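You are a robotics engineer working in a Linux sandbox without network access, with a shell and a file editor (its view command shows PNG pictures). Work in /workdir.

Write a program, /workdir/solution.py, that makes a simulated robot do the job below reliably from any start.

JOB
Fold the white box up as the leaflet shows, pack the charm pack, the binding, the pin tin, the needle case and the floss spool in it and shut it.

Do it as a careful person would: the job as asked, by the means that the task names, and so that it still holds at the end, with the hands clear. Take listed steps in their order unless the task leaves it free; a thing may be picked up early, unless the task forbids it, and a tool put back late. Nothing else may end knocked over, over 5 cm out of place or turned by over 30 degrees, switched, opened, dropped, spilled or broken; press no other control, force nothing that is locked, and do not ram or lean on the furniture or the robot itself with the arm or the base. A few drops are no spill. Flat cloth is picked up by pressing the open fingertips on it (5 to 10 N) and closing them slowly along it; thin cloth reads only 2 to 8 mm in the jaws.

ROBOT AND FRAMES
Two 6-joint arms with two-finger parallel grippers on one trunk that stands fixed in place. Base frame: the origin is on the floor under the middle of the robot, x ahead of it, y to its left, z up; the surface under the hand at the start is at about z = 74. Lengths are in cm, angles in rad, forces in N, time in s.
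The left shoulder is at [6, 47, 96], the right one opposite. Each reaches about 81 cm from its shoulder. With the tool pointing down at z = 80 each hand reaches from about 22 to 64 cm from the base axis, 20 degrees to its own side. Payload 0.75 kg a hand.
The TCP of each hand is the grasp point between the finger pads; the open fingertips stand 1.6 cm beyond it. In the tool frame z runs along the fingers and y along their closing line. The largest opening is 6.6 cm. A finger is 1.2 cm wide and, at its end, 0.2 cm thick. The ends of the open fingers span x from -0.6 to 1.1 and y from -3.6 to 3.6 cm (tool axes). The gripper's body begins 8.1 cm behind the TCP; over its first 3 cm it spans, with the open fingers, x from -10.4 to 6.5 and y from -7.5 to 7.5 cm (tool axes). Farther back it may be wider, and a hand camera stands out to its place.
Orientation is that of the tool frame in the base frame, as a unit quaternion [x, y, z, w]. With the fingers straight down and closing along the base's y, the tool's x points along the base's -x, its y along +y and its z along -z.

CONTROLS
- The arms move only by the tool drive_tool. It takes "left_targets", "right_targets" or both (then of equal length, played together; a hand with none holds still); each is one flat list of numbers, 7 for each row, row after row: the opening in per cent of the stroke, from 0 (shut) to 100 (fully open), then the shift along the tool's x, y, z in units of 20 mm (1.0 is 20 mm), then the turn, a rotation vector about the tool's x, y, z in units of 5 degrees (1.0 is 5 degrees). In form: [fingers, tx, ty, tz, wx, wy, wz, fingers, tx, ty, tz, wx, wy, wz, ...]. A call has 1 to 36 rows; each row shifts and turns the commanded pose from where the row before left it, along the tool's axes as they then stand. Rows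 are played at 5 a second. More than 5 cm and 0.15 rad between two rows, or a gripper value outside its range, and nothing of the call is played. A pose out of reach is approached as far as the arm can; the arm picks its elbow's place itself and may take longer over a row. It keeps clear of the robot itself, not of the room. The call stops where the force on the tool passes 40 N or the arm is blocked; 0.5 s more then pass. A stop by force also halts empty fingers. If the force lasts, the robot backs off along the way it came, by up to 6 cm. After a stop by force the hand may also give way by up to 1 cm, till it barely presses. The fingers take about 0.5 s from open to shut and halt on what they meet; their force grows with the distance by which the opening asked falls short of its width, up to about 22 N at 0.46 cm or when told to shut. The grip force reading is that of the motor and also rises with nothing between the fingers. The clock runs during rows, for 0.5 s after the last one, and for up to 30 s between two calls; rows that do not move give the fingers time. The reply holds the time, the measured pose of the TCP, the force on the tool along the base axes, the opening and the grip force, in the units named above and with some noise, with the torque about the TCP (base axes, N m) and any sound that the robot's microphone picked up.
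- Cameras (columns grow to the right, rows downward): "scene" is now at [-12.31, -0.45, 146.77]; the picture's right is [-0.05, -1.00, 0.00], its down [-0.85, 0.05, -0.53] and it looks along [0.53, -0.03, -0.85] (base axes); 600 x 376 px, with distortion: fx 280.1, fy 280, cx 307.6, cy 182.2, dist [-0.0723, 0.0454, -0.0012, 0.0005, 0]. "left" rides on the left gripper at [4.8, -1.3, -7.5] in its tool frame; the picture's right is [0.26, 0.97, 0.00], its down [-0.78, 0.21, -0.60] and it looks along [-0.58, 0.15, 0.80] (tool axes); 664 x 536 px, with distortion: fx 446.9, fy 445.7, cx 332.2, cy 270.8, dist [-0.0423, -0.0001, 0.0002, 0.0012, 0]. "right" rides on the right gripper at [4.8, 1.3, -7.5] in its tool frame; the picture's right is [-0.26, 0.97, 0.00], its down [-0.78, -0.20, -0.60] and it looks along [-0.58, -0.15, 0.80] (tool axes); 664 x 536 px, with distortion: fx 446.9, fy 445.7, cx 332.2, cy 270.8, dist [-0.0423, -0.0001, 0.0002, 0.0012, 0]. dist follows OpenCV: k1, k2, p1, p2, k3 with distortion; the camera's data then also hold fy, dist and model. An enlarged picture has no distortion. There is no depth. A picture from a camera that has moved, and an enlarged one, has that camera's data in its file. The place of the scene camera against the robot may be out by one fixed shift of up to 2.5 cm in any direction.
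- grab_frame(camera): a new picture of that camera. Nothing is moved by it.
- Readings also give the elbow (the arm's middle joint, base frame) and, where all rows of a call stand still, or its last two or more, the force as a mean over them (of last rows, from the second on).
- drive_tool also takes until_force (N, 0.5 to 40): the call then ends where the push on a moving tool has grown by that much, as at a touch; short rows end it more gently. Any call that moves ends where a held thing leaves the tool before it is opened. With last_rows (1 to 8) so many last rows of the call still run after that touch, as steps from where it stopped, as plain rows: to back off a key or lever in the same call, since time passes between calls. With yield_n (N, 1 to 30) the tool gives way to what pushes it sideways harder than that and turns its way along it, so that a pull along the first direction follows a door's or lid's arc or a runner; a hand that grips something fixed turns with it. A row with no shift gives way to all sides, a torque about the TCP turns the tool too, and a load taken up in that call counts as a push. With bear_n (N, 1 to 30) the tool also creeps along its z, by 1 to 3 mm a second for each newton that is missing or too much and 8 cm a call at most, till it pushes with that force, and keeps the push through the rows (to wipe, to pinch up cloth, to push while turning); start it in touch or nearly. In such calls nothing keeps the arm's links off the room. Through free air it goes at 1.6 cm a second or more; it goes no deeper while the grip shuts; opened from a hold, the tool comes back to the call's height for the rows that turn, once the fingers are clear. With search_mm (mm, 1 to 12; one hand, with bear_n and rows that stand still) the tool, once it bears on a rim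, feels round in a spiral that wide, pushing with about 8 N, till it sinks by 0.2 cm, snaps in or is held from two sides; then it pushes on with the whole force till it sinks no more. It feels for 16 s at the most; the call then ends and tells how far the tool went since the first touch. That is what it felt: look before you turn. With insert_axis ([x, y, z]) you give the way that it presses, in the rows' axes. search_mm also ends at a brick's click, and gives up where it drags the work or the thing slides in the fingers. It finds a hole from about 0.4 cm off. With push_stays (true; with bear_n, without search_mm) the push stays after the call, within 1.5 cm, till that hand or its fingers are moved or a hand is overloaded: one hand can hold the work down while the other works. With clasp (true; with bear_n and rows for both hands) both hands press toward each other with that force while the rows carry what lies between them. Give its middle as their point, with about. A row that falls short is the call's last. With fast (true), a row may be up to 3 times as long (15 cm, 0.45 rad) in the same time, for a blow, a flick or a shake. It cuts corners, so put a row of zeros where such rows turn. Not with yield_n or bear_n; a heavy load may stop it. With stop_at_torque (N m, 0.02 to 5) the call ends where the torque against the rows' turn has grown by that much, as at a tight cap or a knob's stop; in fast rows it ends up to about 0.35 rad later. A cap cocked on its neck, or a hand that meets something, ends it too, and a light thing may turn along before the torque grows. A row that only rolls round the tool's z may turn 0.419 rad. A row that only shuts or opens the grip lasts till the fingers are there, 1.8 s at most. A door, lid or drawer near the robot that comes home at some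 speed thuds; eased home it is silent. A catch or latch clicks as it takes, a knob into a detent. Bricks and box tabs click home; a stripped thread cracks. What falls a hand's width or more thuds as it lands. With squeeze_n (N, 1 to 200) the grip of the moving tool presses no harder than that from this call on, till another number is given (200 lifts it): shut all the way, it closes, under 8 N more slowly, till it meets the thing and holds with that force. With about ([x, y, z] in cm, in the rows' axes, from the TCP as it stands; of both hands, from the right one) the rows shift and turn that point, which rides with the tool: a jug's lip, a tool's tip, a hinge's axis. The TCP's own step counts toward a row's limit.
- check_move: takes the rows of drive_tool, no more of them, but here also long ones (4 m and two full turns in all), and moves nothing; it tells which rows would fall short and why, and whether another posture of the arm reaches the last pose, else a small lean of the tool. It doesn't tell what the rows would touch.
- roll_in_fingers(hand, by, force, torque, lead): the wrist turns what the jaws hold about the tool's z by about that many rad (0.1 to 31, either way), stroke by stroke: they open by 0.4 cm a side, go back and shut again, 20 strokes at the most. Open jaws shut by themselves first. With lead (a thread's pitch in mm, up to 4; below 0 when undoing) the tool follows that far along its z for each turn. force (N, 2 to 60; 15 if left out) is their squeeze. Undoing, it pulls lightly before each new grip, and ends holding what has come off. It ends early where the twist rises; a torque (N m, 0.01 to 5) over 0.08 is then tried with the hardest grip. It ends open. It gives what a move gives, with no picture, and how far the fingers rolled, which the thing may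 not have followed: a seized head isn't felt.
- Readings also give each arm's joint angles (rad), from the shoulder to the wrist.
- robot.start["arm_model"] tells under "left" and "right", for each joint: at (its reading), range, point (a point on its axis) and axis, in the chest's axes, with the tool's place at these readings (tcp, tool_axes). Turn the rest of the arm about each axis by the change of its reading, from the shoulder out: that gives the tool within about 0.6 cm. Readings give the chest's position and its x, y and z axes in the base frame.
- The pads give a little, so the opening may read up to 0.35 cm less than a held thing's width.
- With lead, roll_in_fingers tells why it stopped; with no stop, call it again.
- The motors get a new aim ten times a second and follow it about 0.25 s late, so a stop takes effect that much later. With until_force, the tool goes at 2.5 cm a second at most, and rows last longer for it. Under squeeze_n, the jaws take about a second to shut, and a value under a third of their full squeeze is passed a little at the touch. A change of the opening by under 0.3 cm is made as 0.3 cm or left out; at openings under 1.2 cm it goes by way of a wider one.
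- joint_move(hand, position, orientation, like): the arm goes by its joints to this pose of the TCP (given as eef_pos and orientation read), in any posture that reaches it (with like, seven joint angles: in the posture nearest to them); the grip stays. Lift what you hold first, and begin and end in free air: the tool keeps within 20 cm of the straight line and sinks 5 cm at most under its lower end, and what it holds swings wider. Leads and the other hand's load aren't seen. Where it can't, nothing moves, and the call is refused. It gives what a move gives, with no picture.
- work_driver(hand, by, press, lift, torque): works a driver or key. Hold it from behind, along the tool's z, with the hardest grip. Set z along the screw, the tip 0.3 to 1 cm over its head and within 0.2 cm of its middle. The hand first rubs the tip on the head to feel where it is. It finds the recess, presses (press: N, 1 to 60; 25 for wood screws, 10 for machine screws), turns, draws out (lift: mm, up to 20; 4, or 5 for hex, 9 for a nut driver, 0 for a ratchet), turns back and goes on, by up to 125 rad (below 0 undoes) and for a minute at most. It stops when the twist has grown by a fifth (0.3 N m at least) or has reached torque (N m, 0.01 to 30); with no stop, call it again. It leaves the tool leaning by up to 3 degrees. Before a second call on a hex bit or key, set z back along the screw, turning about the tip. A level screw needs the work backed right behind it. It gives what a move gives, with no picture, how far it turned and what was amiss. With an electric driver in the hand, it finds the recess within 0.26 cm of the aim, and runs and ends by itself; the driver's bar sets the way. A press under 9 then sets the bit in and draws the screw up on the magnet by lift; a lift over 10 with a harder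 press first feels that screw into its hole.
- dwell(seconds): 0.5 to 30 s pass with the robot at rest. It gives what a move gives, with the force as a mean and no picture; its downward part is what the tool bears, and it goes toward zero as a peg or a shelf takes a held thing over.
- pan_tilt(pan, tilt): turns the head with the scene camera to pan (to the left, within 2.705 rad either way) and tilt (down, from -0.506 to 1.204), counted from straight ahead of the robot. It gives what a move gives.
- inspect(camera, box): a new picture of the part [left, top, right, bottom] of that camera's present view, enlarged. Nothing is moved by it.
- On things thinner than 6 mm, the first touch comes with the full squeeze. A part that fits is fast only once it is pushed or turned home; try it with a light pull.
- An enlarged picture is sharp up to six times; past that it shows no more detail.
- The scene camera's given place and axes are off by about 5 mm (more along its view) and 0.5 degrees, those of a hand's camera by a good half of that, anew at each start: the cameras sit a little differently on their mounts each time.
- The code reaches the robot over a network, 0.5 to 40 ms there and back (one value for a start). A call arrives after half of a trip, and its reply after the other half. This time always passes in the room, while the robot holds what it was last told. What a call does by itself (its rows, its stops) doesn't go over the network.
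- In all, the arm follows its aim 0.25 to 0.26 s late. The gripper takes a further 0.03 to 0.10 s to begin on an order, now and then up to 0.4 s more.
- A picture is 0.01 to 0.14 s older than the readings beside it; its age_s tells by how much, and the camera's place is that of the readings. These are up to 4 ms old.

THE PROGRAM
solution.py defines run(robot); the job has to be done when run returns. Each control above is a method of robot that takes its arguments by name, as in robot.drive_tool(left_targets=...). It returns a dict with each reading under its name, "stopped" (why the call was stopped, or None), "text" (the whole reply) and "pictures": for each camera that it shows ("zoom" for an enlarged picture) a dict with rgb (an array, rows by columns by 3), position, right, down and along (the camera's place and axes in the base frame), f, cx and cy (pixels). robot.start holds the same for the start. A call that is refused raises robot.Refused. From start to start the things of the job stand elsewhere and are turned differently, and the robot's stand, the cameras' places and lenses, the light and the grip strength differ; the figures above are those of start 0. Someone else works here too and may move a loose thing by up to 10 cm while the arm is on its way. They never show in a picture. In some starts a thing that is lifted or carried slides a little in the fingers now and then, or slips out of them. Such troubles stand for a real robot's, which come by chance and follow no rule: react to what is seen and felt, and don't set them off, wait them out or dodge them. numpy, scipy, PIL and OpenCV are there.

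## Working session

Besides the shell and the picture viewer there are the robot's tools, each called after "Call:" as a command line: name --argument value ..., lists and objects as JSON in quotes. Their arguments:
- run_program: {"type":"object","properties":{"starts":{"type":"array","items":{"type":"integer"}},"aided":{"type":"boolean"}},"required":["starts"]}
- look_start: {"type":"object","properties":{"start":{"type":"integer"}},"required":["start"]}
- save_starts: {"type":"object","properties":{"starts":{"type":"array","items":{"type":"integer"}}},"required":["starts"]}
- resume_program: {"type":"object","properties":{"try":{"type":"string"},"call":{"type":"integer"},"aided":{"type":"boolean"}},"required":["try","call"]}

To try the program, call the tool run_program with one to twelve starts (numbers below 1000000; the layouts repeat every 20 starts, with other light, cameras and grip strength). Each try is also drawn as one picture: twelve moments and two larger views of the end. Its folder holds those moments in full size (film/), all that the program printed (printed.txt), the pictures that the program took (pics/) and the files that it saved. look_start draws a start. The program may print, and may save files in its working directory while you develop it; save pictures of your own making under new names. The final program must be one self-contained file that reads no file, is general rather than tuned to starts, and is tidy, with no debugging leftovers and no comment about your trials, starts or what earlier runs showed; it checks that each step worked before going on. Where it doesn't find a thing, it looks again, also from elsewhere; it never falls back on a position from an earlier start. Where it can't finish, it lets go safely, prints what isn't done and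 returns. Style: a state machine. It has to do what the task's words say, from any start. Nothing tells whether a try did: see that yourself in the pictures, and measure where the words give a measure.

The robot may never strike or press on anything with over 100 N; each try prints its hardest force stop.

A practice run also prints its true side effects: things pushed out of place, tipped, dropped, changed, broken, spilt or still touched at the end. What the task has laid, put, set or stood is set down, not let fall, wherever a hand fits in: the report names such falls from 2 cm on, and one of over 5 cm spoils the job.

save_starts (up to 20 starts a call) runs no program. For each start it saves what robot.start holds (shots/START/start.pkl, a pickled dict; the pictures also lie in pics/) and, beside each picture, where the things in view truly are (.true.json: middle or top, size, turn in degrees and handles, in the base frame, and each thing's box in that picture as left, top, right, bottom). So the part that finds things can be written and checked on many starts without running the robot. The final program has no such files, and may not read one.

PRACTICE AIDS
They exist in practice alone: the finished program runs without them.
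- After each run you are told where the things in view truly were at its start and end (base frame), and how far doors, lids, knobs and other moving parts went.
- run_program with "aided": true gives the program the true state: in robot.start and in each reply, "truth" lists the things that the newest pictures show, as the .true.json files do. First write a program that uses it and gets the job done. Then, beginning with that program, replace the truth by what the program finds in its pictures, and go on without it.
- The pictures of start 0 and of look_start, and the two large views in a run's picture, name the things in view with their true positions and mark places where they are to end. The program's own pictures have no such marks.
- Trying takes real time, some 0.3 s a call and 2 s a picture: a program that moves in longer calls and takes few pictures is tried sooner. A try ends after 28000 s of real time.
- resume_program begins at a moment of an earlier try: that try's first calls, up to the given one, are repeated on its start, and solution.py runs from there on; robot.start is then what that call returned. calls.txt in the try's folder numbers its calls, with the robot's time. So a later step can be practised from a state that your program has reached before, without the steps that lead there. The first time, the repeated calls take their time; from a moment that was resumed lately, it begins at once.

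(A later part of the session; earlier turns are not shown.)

```bash
cd /workdir && cat kin.py lib3.py fold.py
```

```text
import numpy as np, pickle
from scipy.spatial.transform import Rotation as Rot
IDX=[0,1,3,4,5,6]
def rv(a,t):
    K=np.array([[0,-a[2],a[1]],[a[2],0,-a[0]],[-a[1],a[0],0]]); return np.eye(3)+np.sin(t)*K+(1-np.cos(t))*K@K
class Arm:
    def __init__(s,m,chest=(0,0,96)):
        s.q0=np.array(m['at'])[IDX]; s.pt=np.array(m['point'])[IDX]+chest; s.ax=np.array(m['axis'])[IDX]; s.ax/=np.linalg.norm(s.ax,axis=1)[:,None]
        s.rng=np.array(m['range'])[IDX]; s.roll=s.rng[5].copy(); s.rng[5]=[-9,9]; s.tcp=np.array(m['tcp'])+chest; s.R=Rot.from_matrix(np.array(m['tool_axes']).T).as_matrix()
    def fk(s,q,full=False):
        R=np.eye(3); t=np.zeros(3); pts=[];axs=[]
        for i in range(6):
            pts.append(R@s.pt[i]+t); axs.append(R@s.ax[i])
            Q=rv(s.ax[i],q[i]-s.q0[i]); t=t+R@(s.pt[i]-Q@s.pt[i]); R=R@Q
        p=R@s.tcp+t
        if full: return p,R@s.R,np.array(pts),np.array(axs)
        return p,R@s.R
    def jac(s,q):
        p,R,pts,axs=s.fk(q,True); return np.vstack([np.cross(axs,p-pts).T,axs.T])
    def ik(s,p,R,q=None,it=60):
        q=(s.q0 if q is None else q).copy()
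        for _ in range(it):
            p0,R0=s.fk(q); e=np.r_[p-p0,20*Rot.from_matrix(R@R0.T).as_rotvec()]
            if np.linalg.norm(e)<1e-3: break
            J=s.jac(q); J[3:]*=20
            d=np.linalg.solve(J.T@J+0.5*np.eye(6),J.T@e); d*=min(1,0.3/np.abs(d).max())
            q=np.clip(q+d,s.rng[:,0],s.rng[:,1])
        return q,np.linalg.norm(e)
def arms(start=0):
    d=pickle.load(open(f'/workdir/shots/{start}/start.pkl','rb'))
    return {h:Arm(d['arm_model'][h]) for h in ('left','right')}
import numpy as np, pickle
from scipy.spatial.transform import Rotation as Rot
from kin import Arm, IDX
from lib import rot, meas, DOWN, tool, SHORT, CAL
import lib2
from lib2 import KJ, UP, rv, rl, straddle
PLAY=np.radians([0.25,0.55,0.46,0.2,0.13,0.32])
class Hand:
    """Poses are those of the point between the fingertips, in the frame of the box."""
    def __init__(s,rig,name,am,dq):
        s.rig=rig; s.n=name; s.arm=Arm(am); s.dq=np.radians(dq)
        s.side=np.zeros(6); s.g=s.w; s.aim=None; s.sync()
    @property
    def q(s): return np.array(s.rig.last[s.n+'_joint angles'])[IDX]
    @property
    def w(s): return s.rig.last[s.n+'_gripper_width']
    @property
    def F(s): return s.rig.Rb.T@np.array(s.rig.last[s.n+'_contact_force'])
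    def moved(s,p,R,q,d):
        p0,R0=s.arm.fk(q); p1,R1=s.arm.fk(q+d); return p+p1-p0,R1@R0.T@R
    def world(s):
        p,R=s.moved(*meas(s.rig.last,s.n),s.q,s.dq); return p+1.6*R[:,2],R
    def pose(s):
        b=s.rig; p,R=s.world(); return b.Rb.T@(p-b.c),b.Rb.T@R
    def sync(s):
        s.cmd=s.moved(*meas(s.rig.last,s.n),s.q,PLAY*s.side); p,R=s.world(); s.goal=(p,R,np.zeros(6))
        s.qg,_=s.arm.ik(p-1.6*R[:,2],R,s.q+s.dq)
    def rows(s,way,step,turn):
        b=s.rig; out=[]; miss=False
        for w in way:
            w=tuple(w)+(None,)*(5-len(w)); s.aim=w
            p1,R1=b.c+b.Rb@np.array(w[0],float),b.Rb@w[1]; f1=np.zeros(6)
            if w[3] is not None and len(w[3])==6:
                f1=np.r_[b.Rb@w[3][:3],b.Rb@(w[3][3:]+np.cross(1.6*w[1][:,2],w[3][:3]))]
            elif w[3] is not None:
                f1=np.r_[b.Rb@w[3],b.Rb@np.cross((0*UP if w[4] is None else np.array(w[4])-w[0])+1.6*w[1][:,2],w[3])]
            if w[2] is not None: s.g=w[2]
            p0,R0,f0=s.goal; r=rl(R0.T@R1)
            swing=np.cross(R0[:,2],R1[:,2]); swing*=np.arctan2(np.linalg.norm(swing),R0[:,2]@R1[:,2])/max(np.linalg.norm(swing),1e-9)
            twist=rl((rv(swing)@R0).T@R1)[2]
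            turned=lambda t:rv(swing*t)@R0@rv([0,0,twist*t])
            if abs(twist)>0.3:
                q=s.qg
                for t in np.linspace(0,1,7)[1:]: R=turned(t); q,e=s.arm.ik(p0+(p1-p0)*t-1.6*R[:,2],R,q)
                if abs(q[5])>np.pi: twist-=np.sign(twist)*2*np.pi
            n=int(max(1,np.ceil(np.linalg.norm(p1-p0)/step-1e-6),np.ceil(np.hypot(np.linalg.norm(swing),twist)/turn-1e-6)))
            for t in np.arange(1,n+1)/n:
                R=turned(t); p=p0+(p1-p0)*t-1.6*R[:,2]
                q,e=s.arm.ik(p,R,s.qg)
                if (e>0.1 or abs(q[5])>3.08) and not miss: miss=True; print('IK miss',s.n,p.round(1),round(e,2),q.round(2))
                s.side=np.clip(s.side+(q-s.qg)/np.radians(0.12),-1,1); s.qg=q
                p,R=s.moved(p,R,q,-s.dq+PLAY*s.side+s.arm.jac(q).T@(f0+(f1-f0)*t)/KJ)
                pc,Rc=s.cmd; d=rl(Rc.T@R); m=int(max(1,np.ceil(np.linalg.norm(p-pc)/4.9),np.ceil(np.linalg.norm(d)/0.148)))
                for i in range(m): out.append(np.r_[np.clip(s.g/6.6*100,0,100),(Rc@rv(d*i/m)).T@(p-pc)/m/2,np.degrees(d/m)/5])
                s.cmd=(p,R)
            s.goal=(p1,R1,f1)
        return out
    def go(s,way,tag=None,step=2.5,turn=0.11,free=False,**kw):
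        if not isinstance(way,list): way=[way]
        rows=s.rows(way,step,turn)
        for i in range(0,len(rows),36):
            r=s.rig.call('drive_tool',**{s.n+'_targets':[float(x) for x in np.ravel(rows[i:i+36])]},**kw)
            if r['stopped']:
                print('   STOP',r['stopped'][:90]); s.side[:]=0; s.sync(); break
        if free: s.sync()
        if tag is not None: s.tell(tag)
        return r
    def fly(s,way,tag=None,step=3.2,**kw): return s.go(way,tag,step=step,free=True,**kw)
    def err(s):
        p,R=s.pose(); return np.r_[np.array(s.aim[0])-p,rl(s.aim[1]@R.T)]
    def settle(s,way,tag=None,n=2,tol=0.15,**kw):
        s.fly(way,**kw)
        for i in range(n):
            e=s.err()
            if np.abs(e[:3]).max()<tol and np.abs(e[3:]).max()<tol/10: break
            s.fly(s.aim)
        if tag is not None: s.tell(tag)
    tell=lib2.Hand.tell
class Rig(lib2.Rig):
    def __init__(s,robot,start=0,resume=False):
        if resume: robot.start=robot.dwell(seconds=0.5)
        s.r=robot; s.last=robot.start; s.n=int(resume); s.ang={}; s.T={}
        am=pickle.load(open(f'/workdir/shots/{start}/start.pkl','rb'))['arm_model']
        s.c,s.Rb=np.array([43.08,22.2,74.]),rot('z',-6.2)
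        s.L,s.R=[Hand(s,h,am[h],CAL[start][h]) for h in ('left','right')]
        s.take(robot.start); s.old=dict(s.ang)
        if resume: s.n=resume+1
from lib3 import *
def cosd(a): return np.cos(np.radians(a))
def sind(a): return np.sin(np.radians(a))
U,V=np.array([1.,0,0]),np.array([0,1.,0])
class Straddle:
    """One fingertip pins the card inside a crease, the other one works the panel outside it."""
    def __init__(s,H,out,flip): s.H=H; s.out=np.array(out,float); s.flip=flip; s.lean=0; s.trim=0
    def tip(s):
        p,R=s.H.pose(); return p-s.flip*R[:,1]*s.H.w/2
    def at(s,tip,lean,w): return straddle(tip,s.out,lean,w,s.flip)
    def work(s,lean,w,g,N,tag=None,bias=2,n=None,**kw):
        H=s.H; tip=s.tip(); l0,w0=s.lean,H.w
        n=n or int(max(1,np.ceil(abs(lean-l0)/5.5),np.ceil(abs(w-w0)/0.45)))
        H.go([s.at(tip,l0+(lean-l0)*t,w0+(w-w0)*t)+(g if abs(g-w0)<1.0 else w0+(g-w0)*t,-(N+s.trim*(N>0))*UP-bias*s.out,tip) for t in np.arange(1,n+1)/n],tag,**kw)
        s.lean=lean
        if N>0: s.trim=np.clip(s.trim+0.5*(N+3-H.F[2]),-7,4)
def gap_for(th,d,lean):
    """Opening at which the outer fingertip holds the panel at angle th."""
    n=np.array([sind(th),-cosd(th)])
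    return (0.15-n@[-d,0.15])/(n@[cosd(lean),sind(lean)])-0.3
def stroke(b,H,hinge,out,flip,W,th0,last,N=14,S=6,hold=12,v=True):
    hinge=np.array(hinge,float); out=np.array(out,float); A=Straddle(H,out,flip)
    t=(lambda x:x) if v else (lambda x:None)
    first=th0<6
    if th0<12: N,S=N+5,11
    d=0.3 if first else min(W-0.6,6.0-W*cosd(th0)); A.lean=l0=-2.5 if first else -1
    w0=min(6.6,d+W*cosd(th0)+0.6)
    tip=hinge-d*out
    H.fly(A.at(tip+7*UP,l0,w0)+(w0,),squeeze_n=S)
    H.settle(A.at(tip+1.2*UP,l0,w0))
    H.go([A.at(tip-0.1*UP,l0,w0),A.at(tip-0.1*UP,l0,w0)+(w0,-5*UP,tip)],step=0.5)
    start=A.tip(); d=(hinge-start)@out
    A.work(l0,w0,w0,N,bias=0)
    wc=d+W*cosd(th0)-0.15
    A.work(l0,wc,wc-0.6,N,t('close'),n=3)
    top=45 if th0<55 else 32
    wend=max(0.5,gap_for(last,d,min(top,38)))
    if th0<30: A.work(top,H.w-(0.1 if first else 0.5),H.w-0.95,N,t('roll'))
    else:
        for l in (top/3,top*2/3,min(top,38)):
            A.work(l,max(wend,H.w-0.7),max(wend,H.w-0.95),N,t(f'roll{l:.0f}'))
        for i in range(7):
            w=H.w; A.work(A.lean,max(wend,w-0.6),max(wend,w-0.9),N,t('squeeze'),squeeze_n=10)
            if not b.last['stopped'] and (H.w>w-0.2 or H.w<wend+0.2): break
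        if H.w<wend+0.4: b.call('dwell',seconds=hold); H.tell(f'held {wend:.2f}')
    A.work(A.lean-8,min(6.6,H.w+2),min(6.6,H.w+2.2),N*0.7,bias=0,squeeze_n=200)
    A.work(3,6.6,6.6,N*0.6,bias=0)
    A.work(3,6.6,6.6,0,bias=0)
    tip=A.tip(); H.fly([A.at(tip+0.8*UP,3,6.6),A.at(tip+7.5*UP,3,6.6)])
    print('   d',d.round(2),'drift',(tip-start).round(2),end=' '); b.rebox()
def pin(b,H,p,R,N=15,w=6.6):
    p=np.array(p,float)
    H.fly((p+6*UP,R,w),squeeze_n=200); H.fly((p+1.2*UP,R)); H.go([(p+0.1*UP,R),(p+0.1*UP,R,w,-5*UP)],step=0.5)
    H.go((H.pose()[0],R,w,-N*UP))
def unpin(b,H):
    p,R=H.pose(); H.fly([(p,R),(p+0.8*UP,R),(p+7*UP,R)])
def frame(y,pref):
    y=np.array(y,float); y/=np.linalg.norm(y); z=np.array(pref,float); z=z-(z@y)*y; z/=np.linalg.norm(z)
    return np.array([np.cross(y,z),y,z]).T
def shift(b,H,c,yaw,s=1,ths=80):
    R=tool(90); p=np.array([s*(9.15+3.0*cosd(ths)),0,2.0])
    H.fly((p+6*UP,R,5),squeeze_n=200); H.settle((p,R,5)); H.go([(p,R,2),(p,R,0),(p,R,0),(p,R,0)])
    b.rebox(); p,R=H.pose()
    Q=b.Rb.T@rot('z',yaw); p1=b.Rb.T@(np.r_[c,74]-b.c)+Q@p
    H.go([(p+(p1-p)*t,rv(rl(Q)*t)@R,0) for t in np.linspace(0,1,8)[1:]])
    p,R=H.pose()
    H.fly([(p,R,2),(p,R,5),(p,R,5),(p+6*UP,R,5)]); b.rebox()
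def approach(b,H,p,near=52):
    d=(b.c+b.Rb@p-H.arm.pt[0])*[1,1,0]; n=np.linalg.norm(d)
    return b.Rb.T@d/n*np.tan(np.arcsin(np.clip((n-near)/21.6,0,0.7)))-UP
def ear_pose(b,H,s,e,ths,th,flip,r=4.6,h=3.0,w=0):
    a=s*U*cosd(ths)+UP*sind(ths); n0=s*U*sind(ths)-UP*cosd(ths)
    d=e*V*cosd(th)-n0*sind(th); n=n0*cosd(th)+e*V*sind(th)
    p=np.array([s*9.15,e*9.3,0.15])+h*a+r*d; R=frame(n,approach(b,H,p)+(0.4*d if flip>0 else 0))
    if (R[:,0]@d)*flip>0: R=R@rot('z',180)
    return p,R,w
def ear(b,H,s,e,flip,last=150,hold=5):
    ths=min(b.ang['Rs' if s>0 else 'Ls'],86); th0=b.ang[('R' if s>0 else 'L')+('B' if e>0 else 'F')]
    p,R,w=ear_pose(b,H,s,e,ths,th0,flip,w=3.0)
    H.fly((p+5*UP,R,w),squeeze_n=200); H.settle((p,R,w))
    H.go([(p,R,w) for w in (1,0,0,0)])
    h=3.0+(H.pose()[0]-p)[2]
    P=lambda th,w=0:ear_pose(b,H,s,e,ths,th,flip,h=h,w=w)
    H.go([P(th) for th in np.linspace(th0,last,31)[1:]],'ear')
    b.call('dwell',seconds=hold)
    H.go([P(th) for th in np.linspace(last,90,12)[1:]])
    p,R,w=P(90,3.0); H.fly([(p,R,w),(p,R,w),(p,R,w),(p+5*UP,R,w)]); b.rebox()
def both(b,lw,rw,tag=None,**kw):
    rows=[H.rows(w,2.5,0.11) for H,w in ((b.L,lw),(b.R,rw))]; n=max(map(len,rows))
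    rows=[r+[np.r_[r[-1][0],np.zeros(6)]]*(n-len(r)) for r in rows]
    r=b.call('drive_tool',left_targets=[float(x) for x in np.ravel(rows[0])],right_targets=[float(x) for x in np.ravel(rows[1])],**kw)
    if r['stopped']: print('   STOP',r['stopped'][:90])
    if tag: b.L.tell(tag); b.R.tell(tag)
def ray(a): return np.array([0,-cosd(a),sind(a)])
def chain(a,h,r,off=0.15):
    """Point on the outer face of the inner wall, r from its crease, with the front wall at a and the two top creases at h in all."""
    return np.array([0,-9.66,0.15])+4.79*ray(a)+0.67*ray(a+h/2)+r*ray(a+h)+off*ray(a+h-90)
def far_at(tip,lean,w):
    """Pose with the far fingertip at tip, the hand leaning back toward -v."""
    y=np.array([0,cosd(lean),sind(lean)]); return np.array(tip)-y*w/2,frame(y,[0,sind(lean),-cosd(lean)]),w
def near_at(tip,lean,w=6.6):
    p,R,w=far_at(tip,lean,w); return p+R[:,1]*w,R,w
def lift_flap(b,H,last=80):
    l=5; E=lambda a,h:chain(a,h,4.48,0)
    p=E(0,0)-0.7*V
    H.fly(near_at(p+6*UP,l),squeeze_n=200); H.settle(near_at(p+1.0*UP,l))
    p[2]=0.1; tip=lambda:H.pose()[0]-H.pose()[1][:,1]*H.w/2
    H.go([near_at(p,l),near_at(p,l)+(-4*UP,p)],step=0.5); p[2]=tip()[2]
    H.go([near_at(p+d*V,l)+(-n*UP+f*V,p) for d,f,n in ((0.2,2,3),(0.45,3,3),(0.65,6,3),(0.7,7,8),(0.7,7,12))])
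    o=tip()-E(0,0); o[0]=0
    for part in ([(0,0,7,8),(0,4,7,10),(0,10,7,13),(0,20,6,17),(0,30,5,21),(2,40,4,25)],[(5,50,3,28)]+[(a,62,2,30) for a in (12,20,30,40,50,60,70,last)]):
        H.go([near_at(E(a,h)+o,l)+(f*V,E(a,h)) for a,h,f,l in part],'lift')
    b.call('dwell',seconds=5)
    p=tip()
    H.fly([near_at(p+[0,-2,2],30),near_at(p+[0,-6,3],30),near_at(p+[0,-14,5],30)],'off')
def drag(b,H,d):
    p,R=H.pose(); H.go([(p+np.array(d)*t,R,None,-10*UP+5*np.array(d)/np.linalg.norm(d)) for t in np.linspace(0,1,8)[1:]])
    H.go((H.pose()[0],R,None,-16*UP),'drag'); b.rebox()
def roll_in(b,H,a0,h0,r=3.6):
    def P(a,h,w=6.6,back=0):
        tip=chain(a,h,r,0.15+back)-V*0.25*np.clip((170-a-h)/60,0,1)
        l=np.interp(h,[90,165],[28,0])
        if h>=90: w=min(6.6,(tip[1]+9.83+np.interp(h,[90,120],[2.0,0]))/cosd(l))
        return far_at(tip,l,w)
    p,R,w=P(a0,h0,3,1.5)
    H.fly((p+[0,-3,3],R,w),squeeze_n=200); H.settle((p,R,w))
    H.go([P(a0+(65-a0)*t,h0+(max(h0,50)-h0)*t,3+3.6*t) for t in np.linspace(0,1,8)],'up')
    for hs in (range(55,76,5),range(80,101,5),range(105,121,5),range(125,151,5),range(155,181,5)):
        H.go([P(np.interp(h,[50,90,120,140],[65,75,86,90]),h) for h in hs],'roll')
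    p,R,w=P(90,180); H.go([(p,R,0)]*5,'squeeze'); b.look()
    p,R=H.pose(); H.fly([(p,R,3)]*3+[(p+7*UP,R,3)],'off')
def bite(b,H,hinge,out,flip,W,top=45,d=0.5,N=20,S=14,l0=-3.3,share=0.4,gap=0.6,tag=None,hold=0):
    hinge=np.array(hinge,float); out=np.array(out,float); A=Straddle(H,out,flip); A.lean=l0
    w0=min(6.6,d+W+gap); tip=hinge-d*out
    H.fly(A.at(tip+7*UP,l0,w0)+(w0,),squeeze_n=S)
    H.settle(A.at(tip+1.2*UP,l0,w0))
    H.go([A.at(tip+0.3*UP,l0,w0),A.at(tip+0.3*UP,l0,w0)+(w0,-5*UP,tip+share*w0*out)],step=0.5)
    tip=A.tip(); wc=d+W-0.15
    H.go([A.at(tip,l0,w)+(g,-N*UP,tip+share*w*out) for w,g in ((w0,w0),(w0,w0),(w0-0.3,wc-0.6),(wc,wc-0.6),(wc,wc-0.6),(wc,wc-0.6))],tag and 'close')
    tip=A.tip(); w=H.w
    H.go([A.at(tip,l,w-0.1*l/45)+(w-0.95,-N*(1-0.4*max(l,0)/45)*UP-2*out,tip) for l in np.linspace(l0,top,int(top/5.5)+2)[1:]],tag and 'roll'); A.lean=top
    if hold: b.call('dwell',seconds=hold)
    peak=dict(b.ang)
    A.work(A.lean-4,6.6,6.6,10,bias=0,squeeze_n=200,n=3)
    A.work(3,6.6,6.6,8,bias=0)
    A.work(3,6.6,6.6,0,bias=0)
    tip=A.tip(); H.fly([A.at(tip+0.8*UP,3,6.6),A.at(tip+7.5*UP,3,6.6)])
    return peak
def chisel(b,H,h0,last=78):
    l=30; E=lambda a,h,r=4.48:chain(a,h,r,0.15)
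    p=E(0,h0)*[1,1,0]
    H.fly(near_at(p-1.2*V+6*UP,l),squeeze_n=200); H.settle(near_at(p-1.2*V+0.8*UP,l))
    H.go([near_at(p-1.2*V+0.05*UP,l),near_at(p+0.3*V+0.05*UP,l),near_at(p+0.5*V+0.4*UP,l)],'under',step=0.5)
    H.go([near_at(E(a,h,3.6),l) for a,h in ((3,20),(8,28),(15,34),(25,38),(35,42))],'lift')
    H.go([near_at(E(a,h,3.6),l) for a,h in ((45,45),(55,52),(65,60),(72,68),(last,75))],'lift')
    b.call('dwell',seconds=5)
    p=H.pose()[0]-H.pose()[1][:,1]*H.w/2
    H.fly([near_at(p+[0,-2,1],30),near_at(p+[0,-6,2],30),near_at(p+[0,-14,4],30)],'off')
def stroke(b,H,hinge,out,flip,W,th0,last,N=15,hold=12,v=None,top=42,Nf=28):
    hinge=np.array(hinge,float); out=np.array(out,float); A=Straddle(H,out,flip); t=lambda x:x if v else None
    flat=th0<8; l0=-3 if flat else -1.5; A.lean=l0
    d=1.0 if flat else min(W if th0>55 else W-1.5,5.8-W*cosd(th0)); w0=min(6.6,d+W*cosd(th0)+0.7); tip=hinge-d*out
    def P(l,w,g,N,share=0,bias=0): return A.at(tip,l,w)+(g,-(N+A.trim*(N>0))*UP-bias*out,tip+share*w*out*cosd(l))
    def trim(N,gain=0.9): e=N+2-H.F[2]; A.trim=np.clip(A.trim+gain*e,-8,3); return abs(e)
    H.fly(A.at(tip+7.5*UP,l0,w0)+(w0,),squeeze_n=8 if th0<30 else 14)
    H.settle(A.at(tip+1.2*UP,l0,w0))
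    tip=tip-0.3*UP; H.go([A.at(tip,l0,w0),P(l0,w0,w0,6)],step=0.5)
    start=tip=A.tip(); d=(hinge-tip)@out; wc=d+W*cosd(th0)-0.15
    for i in range(3):
        H.go(P(l0,w0,w0,N,0.15))
        if trim(N)<2.5: break
    H.go([P(l0,w,g,N,0.1) for w,g in ((w0-0.3,wc-0.5),(wc,wc-0.5),(wc,wc-0.5),(wc,wc-0.5))],t('close'))
    w=H.w
    if flat:
        H.go([P(l,w,w-0.3,N+3,0.5) for l in (-4.5,-5.5,-5.5)],t('seat')); w=H.w
        H.go([P(l,w,w-0.8,N+3,sh) for l,sh in ((-4,0.3),(-2.5,0.15),(-1,0))]+[P(l,w-0.1*l/45,w-0.9,N,0,1) for l in np.linspace(0,top,int(top/5.5)+2)[1:]],t('roll'),squeeze_n=10); A.lean=top
    elif th0<30:
        H.go([P(l,w-0.5*l/45,w-0.95,N,0,1) for l in np.linspace(l0,top,int(top/5.5)+2)[1:]],t('roll')); A.lean=top
    else:
        top=min(top,42 if th0<55 else 38); th=min(last,138); wend=max(0.9,gap_for(th,d,top))
        for l in (top/3,top*2/3,top):
            w=H.w; w1=min(w,max(wend,w-0.8)); trim(N+3*l/top,0.5)
            H.go([P(A.lean+(l-A.lean)*x,w+(w1-w)*x,w1-0.2,N,0,1) for x in (1/3,2/3,1)],t(f'roll{l:.0f}')); A.lean=l
        for i in range(6):
            w=H.w; w1=max(wend,w-0.6)
            if w<wend+0.25: break
            H.go([P(top,w+(w1-w)*x,max(wend-0.2,w-0.9),N,0,1) for x in (0.5,1)],t('squeeze'))
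            if H.w>w-0.2: break
        o=np.array([d-H.w*cosd(top),0.15+H.w*sind(top)]); r=np.hypot(*o); th=180-np.degrees(np.arctan2(o[1],o[0])-0.15/r)
        if v: print('   r',r.round(2),'th',th.round())
        if th>115 and d>W-1.5:
            w=max(H.w,2.4); outer=lambda:H.pose()[0]+flip*H.pose()[1][:,1]*H.w/2; O=outer()
            def Q(l,N,sink=0):
                o=O-sink*(UP+0.6*out); return A.at(o-w*(out*cosd(l)+UP*sind(l)),l,w)+(w,-(N+A.trim*0.5)*UP-0.05*N*out,o)
            H.go([Q(top+(10-top)*x,N+(Nf-6-N)*min(1,x*2),0.2*x) for x in np.linspace(0,1,6)[1:]],t('pivot'),squeeze_n=200); sink=0.2
            for i in range(7):
                sink+=np.clip((Nf-H.F[2])/35,-0.2,0.2)
                H.go([Q(10,Nf-6,sink)]*8,t('press'))
            b.call('dwell',seconds=hold); H.tell('held')
            O=outer(); H.go([Q(10+(top-10)*x,N+5-5*x,-0.4*x) for x in np.linspace(0,1,6)[1:]],t('back')); tip=A.tip(); tip[2]=min(tip[2],start[2]+0.1)
        elif th>100: b.call('dwell',seconds=hold)
    w=H.w; l=A.lean; l1=max(l-6,min(l,20))
    H.go([P(l+(l1-l)*x,w+(6.6-w)*x,w+(6.6-w)*x,N*0.7) for x in np.linspace(0,1,int((6.6-w)/0.5)+2)[1:]],squeeze_n=200)
    H.go([P(3,6.6,6.6,N*0.6),P(3,6.6,6.6,0)])
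    tip=A.tip(); H.fly([A.at(tip+0.8*UP,3,6.6),A.at(tip+7.5*UP,3,6.6)])
    print('   d',d.round(2),'trim',round(A.trim),'drift',(tip-start).round(2),end=' '); b.rebox()
def crease(b,H,name,hinge,out,flip,W,last,rest,n=7,**kw):
    for i in range(n):
        if b.ang[name]>rest: break
        stroke(b,H,hinge,out,flip,W,b.ang[name],last,**kw)
def wrench(p,*loads):
    return np.r_[sum(np.array(f,float) for f,at in loads),sum(np.cross(np.array(at)-p,f) for f,at in loads)]
def roll_in(b,H,a0,h0,r=4.1,u=-4.9,K=1.8):
    def P(a,h,w=6.6,back=0,load=1,shut=None):
        tip=chain(a,h,r,0.15+back)-V*0.25*np.clip((170-a-h)/60,0,1)+u*U
        l=np.interp(h,[90,165],[28,0]); top=chain(a,0,-0.7,0.15)+u*U
        f=K*(11.5+0.35*(h/2-11.5))/r*load; near=0
        if h>=90:
            w=min(6.6,(tip[1]+9.83+np.interp(h,[90,120],[2.0,0]))/cosd(l)); near=np.interp(h,[90,120,150,180],[4,10,15,18])
        p,R,w=far_at(tip,l,w)
        g=w-0.4*np.interp(h,[100,180],[0,1]) if shut is None else shut
        return p,R,g,wrench(p,(f*ray(a+h+90),tip),(near*V,top))
    p,R,w,_=P(a0,h0,3,1.5)
    H.fly((p+[0,-3,3],R,w),squeeze_n=200); H.settle((p,R,w))
    H.go([P(a0+(65-a0)*t,h0+(max(h0,50)-h0)*t,3+3.6*t,load=t) for t in np.linspace(0,1,8)],'up')
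    for hs in (range(55,76,5),range(80,101,5),range(105,121,5),range(125,136,5),range(140,151,5),range(155,166,5),range(170,181,5)):
        H.go([P(np.interp(h,[50,90,120,140],[65,75,86,90]),h) for h in hs],'roll')
    for i in range(3): H.go([P(90,180,shut=0)]*10,'squeeze')
    b.look()
    p,R=H.pose(); H.fly([(p,R,3)]*3+[(p+7*UP,R,3)],'off')
def carry(b,H,p,R,c,yaw,w=3.5):
    p=np.array(p,float)
    H.fly((p+6*UP,R,w),squeeze_n=200); H.settle((p,R,w)); H.go([(p,R,2),(p,R,0),(p,R,0),(p,R,0)])
    b.rebox(); p,R=H.pose()
    Q=b.Rb.T@rot('z',yaw); p1=b.Rb.T@(np.r_[c,74]-b.c)+Q@p
    H.go([(p+(p1-p)*t,rv(rl(Q)*t)@R,0) for t in np.linspace(0,1,8)[1:]])
    p,R=H.pose()
    H.fly([(p,R,2),(p,R,w),(p,R,w),(p+6*UP,R,w)]); b.rebox()
def roll_margin(b,H,poses):
    q=H.q; qs=[]
    for w in poses:
        R=b.Rb@w[1]; q,e=H.arm.ik(b.c+b.Rb@np.array(w[0],float)-1.6*R[:,2],R,q); qs.append(q[5])
    qs=np.unwrap(qs); qs-=2*np.pi*np.round((qs.max()+qs.min())/2/(2*np.pi)); return np.pi-np.abs(qs).max()
def pick(b,H,hinge,out):
    m={f:roll_margin(b,H,[straddle(hinge,out,l,5,f) for l in (-5,10,25,45)]) for f in (1,-1)}
    return max(m,key=m.get)
def lid_ray(t): return np.array([0,cosd(t),sind(t)])
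def lid_point(t,rho,off=0,a=None):
    if a is None: a=np.interp(t,[0,20,70,126,170,180],[0,12,39,66,85,90])
    return np.array([0,9.66,0.15])+4.8*lid_ray(a)+rho*lid_ray(t)+off*lid_ray(t+90)
def hold_front(b,H,u=-6.5,lean=40):
    p=np.array([u,-9.3,3.0]); R=frame(V,[sind(lean),0,-cosd(lean)])
    if R[2,0]>0: R=R@rot('z',180)
    H.fly((p-6*R[:,2]+2*UP,R,3.5),squeeze_n=200); H.settle((p,R,3.5)); H.go([(p,R,2),(p,R,0),(p,R,0),(p,R,0)],'hold')
def let_go(b,H):
    p,R=H.pose(); H.fly([(p,R,2),(p,R,3),(p,R,3),(p-7*R[:,2],R,3)])
def lift_lid(b,H,flip,top=50):
    def P(t,w):
        l=max(0,t-12)*0.9; return lid_point(t,18.2,2.4),frame(flip*lid_ray(l),lid_ray(l-90)),w
    p,R,w=P(0,3.5); H.fly((p+7*UP,R,w),squeeze_n=200); H.settle((p,R,w)); H.go([P(0,w) for w in (1.5,0,0,0)],'tuck')
    H.go([P(t,0) for t in np.linspace(0,top,14)[1:]],'lift'); b.call('dwell',seconds=3)
    H.go([P(t,0) for t in np.linspace(top,20,8)[1:]],'down')
    p,R,w=P(20,4); H.fly([(p,R,w)]*3+[(p-6*R[:,2],R,w)],'off')
def rear_at(tip,l,flip,w=6.6):
    y=lid_ray(-l); return tip-y*w/2,frame(flip*y,lid_ray(-90-l)),w
def lid_pose(t,flip,off=0,a=None):
    l=np.interp(t,[50,120,170],[40,25,0])
    tip=lid_point(t,18.14,-0.15-off,a)-2.5*lid_ray(max(t,50))
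    return rear_at(tip,l,flip)
def bw(b):
    c,yaw=b.boxpose(); d=rot('z',yaw).T@(np.array(b.T['white box lid']['pivot'])-c)
    b.ang['Bw']=np.degrees(np.arctan2(d[2]-0.15,d[1]-9.66)); return round(b.ang['Bw'])
def ridge_pose(t,flip,w=3.0,up=0,back=0):
    l=np.interp(t,[120,170],[20,-20]); C=lid_point(t,18.29,-0.15,min(90,t-30))+back*V+up*UP
    tip=C-1.9*lid_ray(t)
    return rear_at(tip,l,flip,w)
def lift_by_wing(b,H,top=55,s=-1,th=100):
    a=-s*U*(-cosd(th))+UP*sind(th); n=np.cross(V,a)
    def P(t,w,f):
        Q=rot('x',t*0.6); p=lid_point(t,14.0,2.4*sind(th))+U*(s*8.58+2.4*a[0])
        return p,Q@frame(f*n,-a),w
    f=max((1,-1),key=lambda f:roll_margin(b,H,[P(0,0,f),P(top,0,f)]))
    p,R,w=P(0,3.0,f); H.fly((p-7*R[:,2],R,w),squeeze_n=12); H.settle((p,R,w)); H.go([P(0,w,f) for w in (1.5,0,0,0,0)],'wing')
    H.go([P(t,0,f) for t in np.linspace(0,top,14)[1:]],'lift'); b.call('dwell',seconds=3)
    H.go([P(t,0,f) for t in np.linspace(top,25,8)[1:]],'down')
    p,R,w=P(25,3,f); H.fly([(p,R,w)]*3+[(p-6*R[:,2],R,w)],'off',squeeze_n=200)
def lid_at(a,l,rho,off=-0.15):
    return np.array([0,9.66,0.15])+4.8*lid_ray(a)+rho*lid_ray(a+l)+off*lid_ray(a+l+90)
def front_at(tip,l,flip,w=6.6):
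    y=lid_ray(-l); return tip+y*w/2,frame(flip*y,lid_ray(-90-l)),w
```

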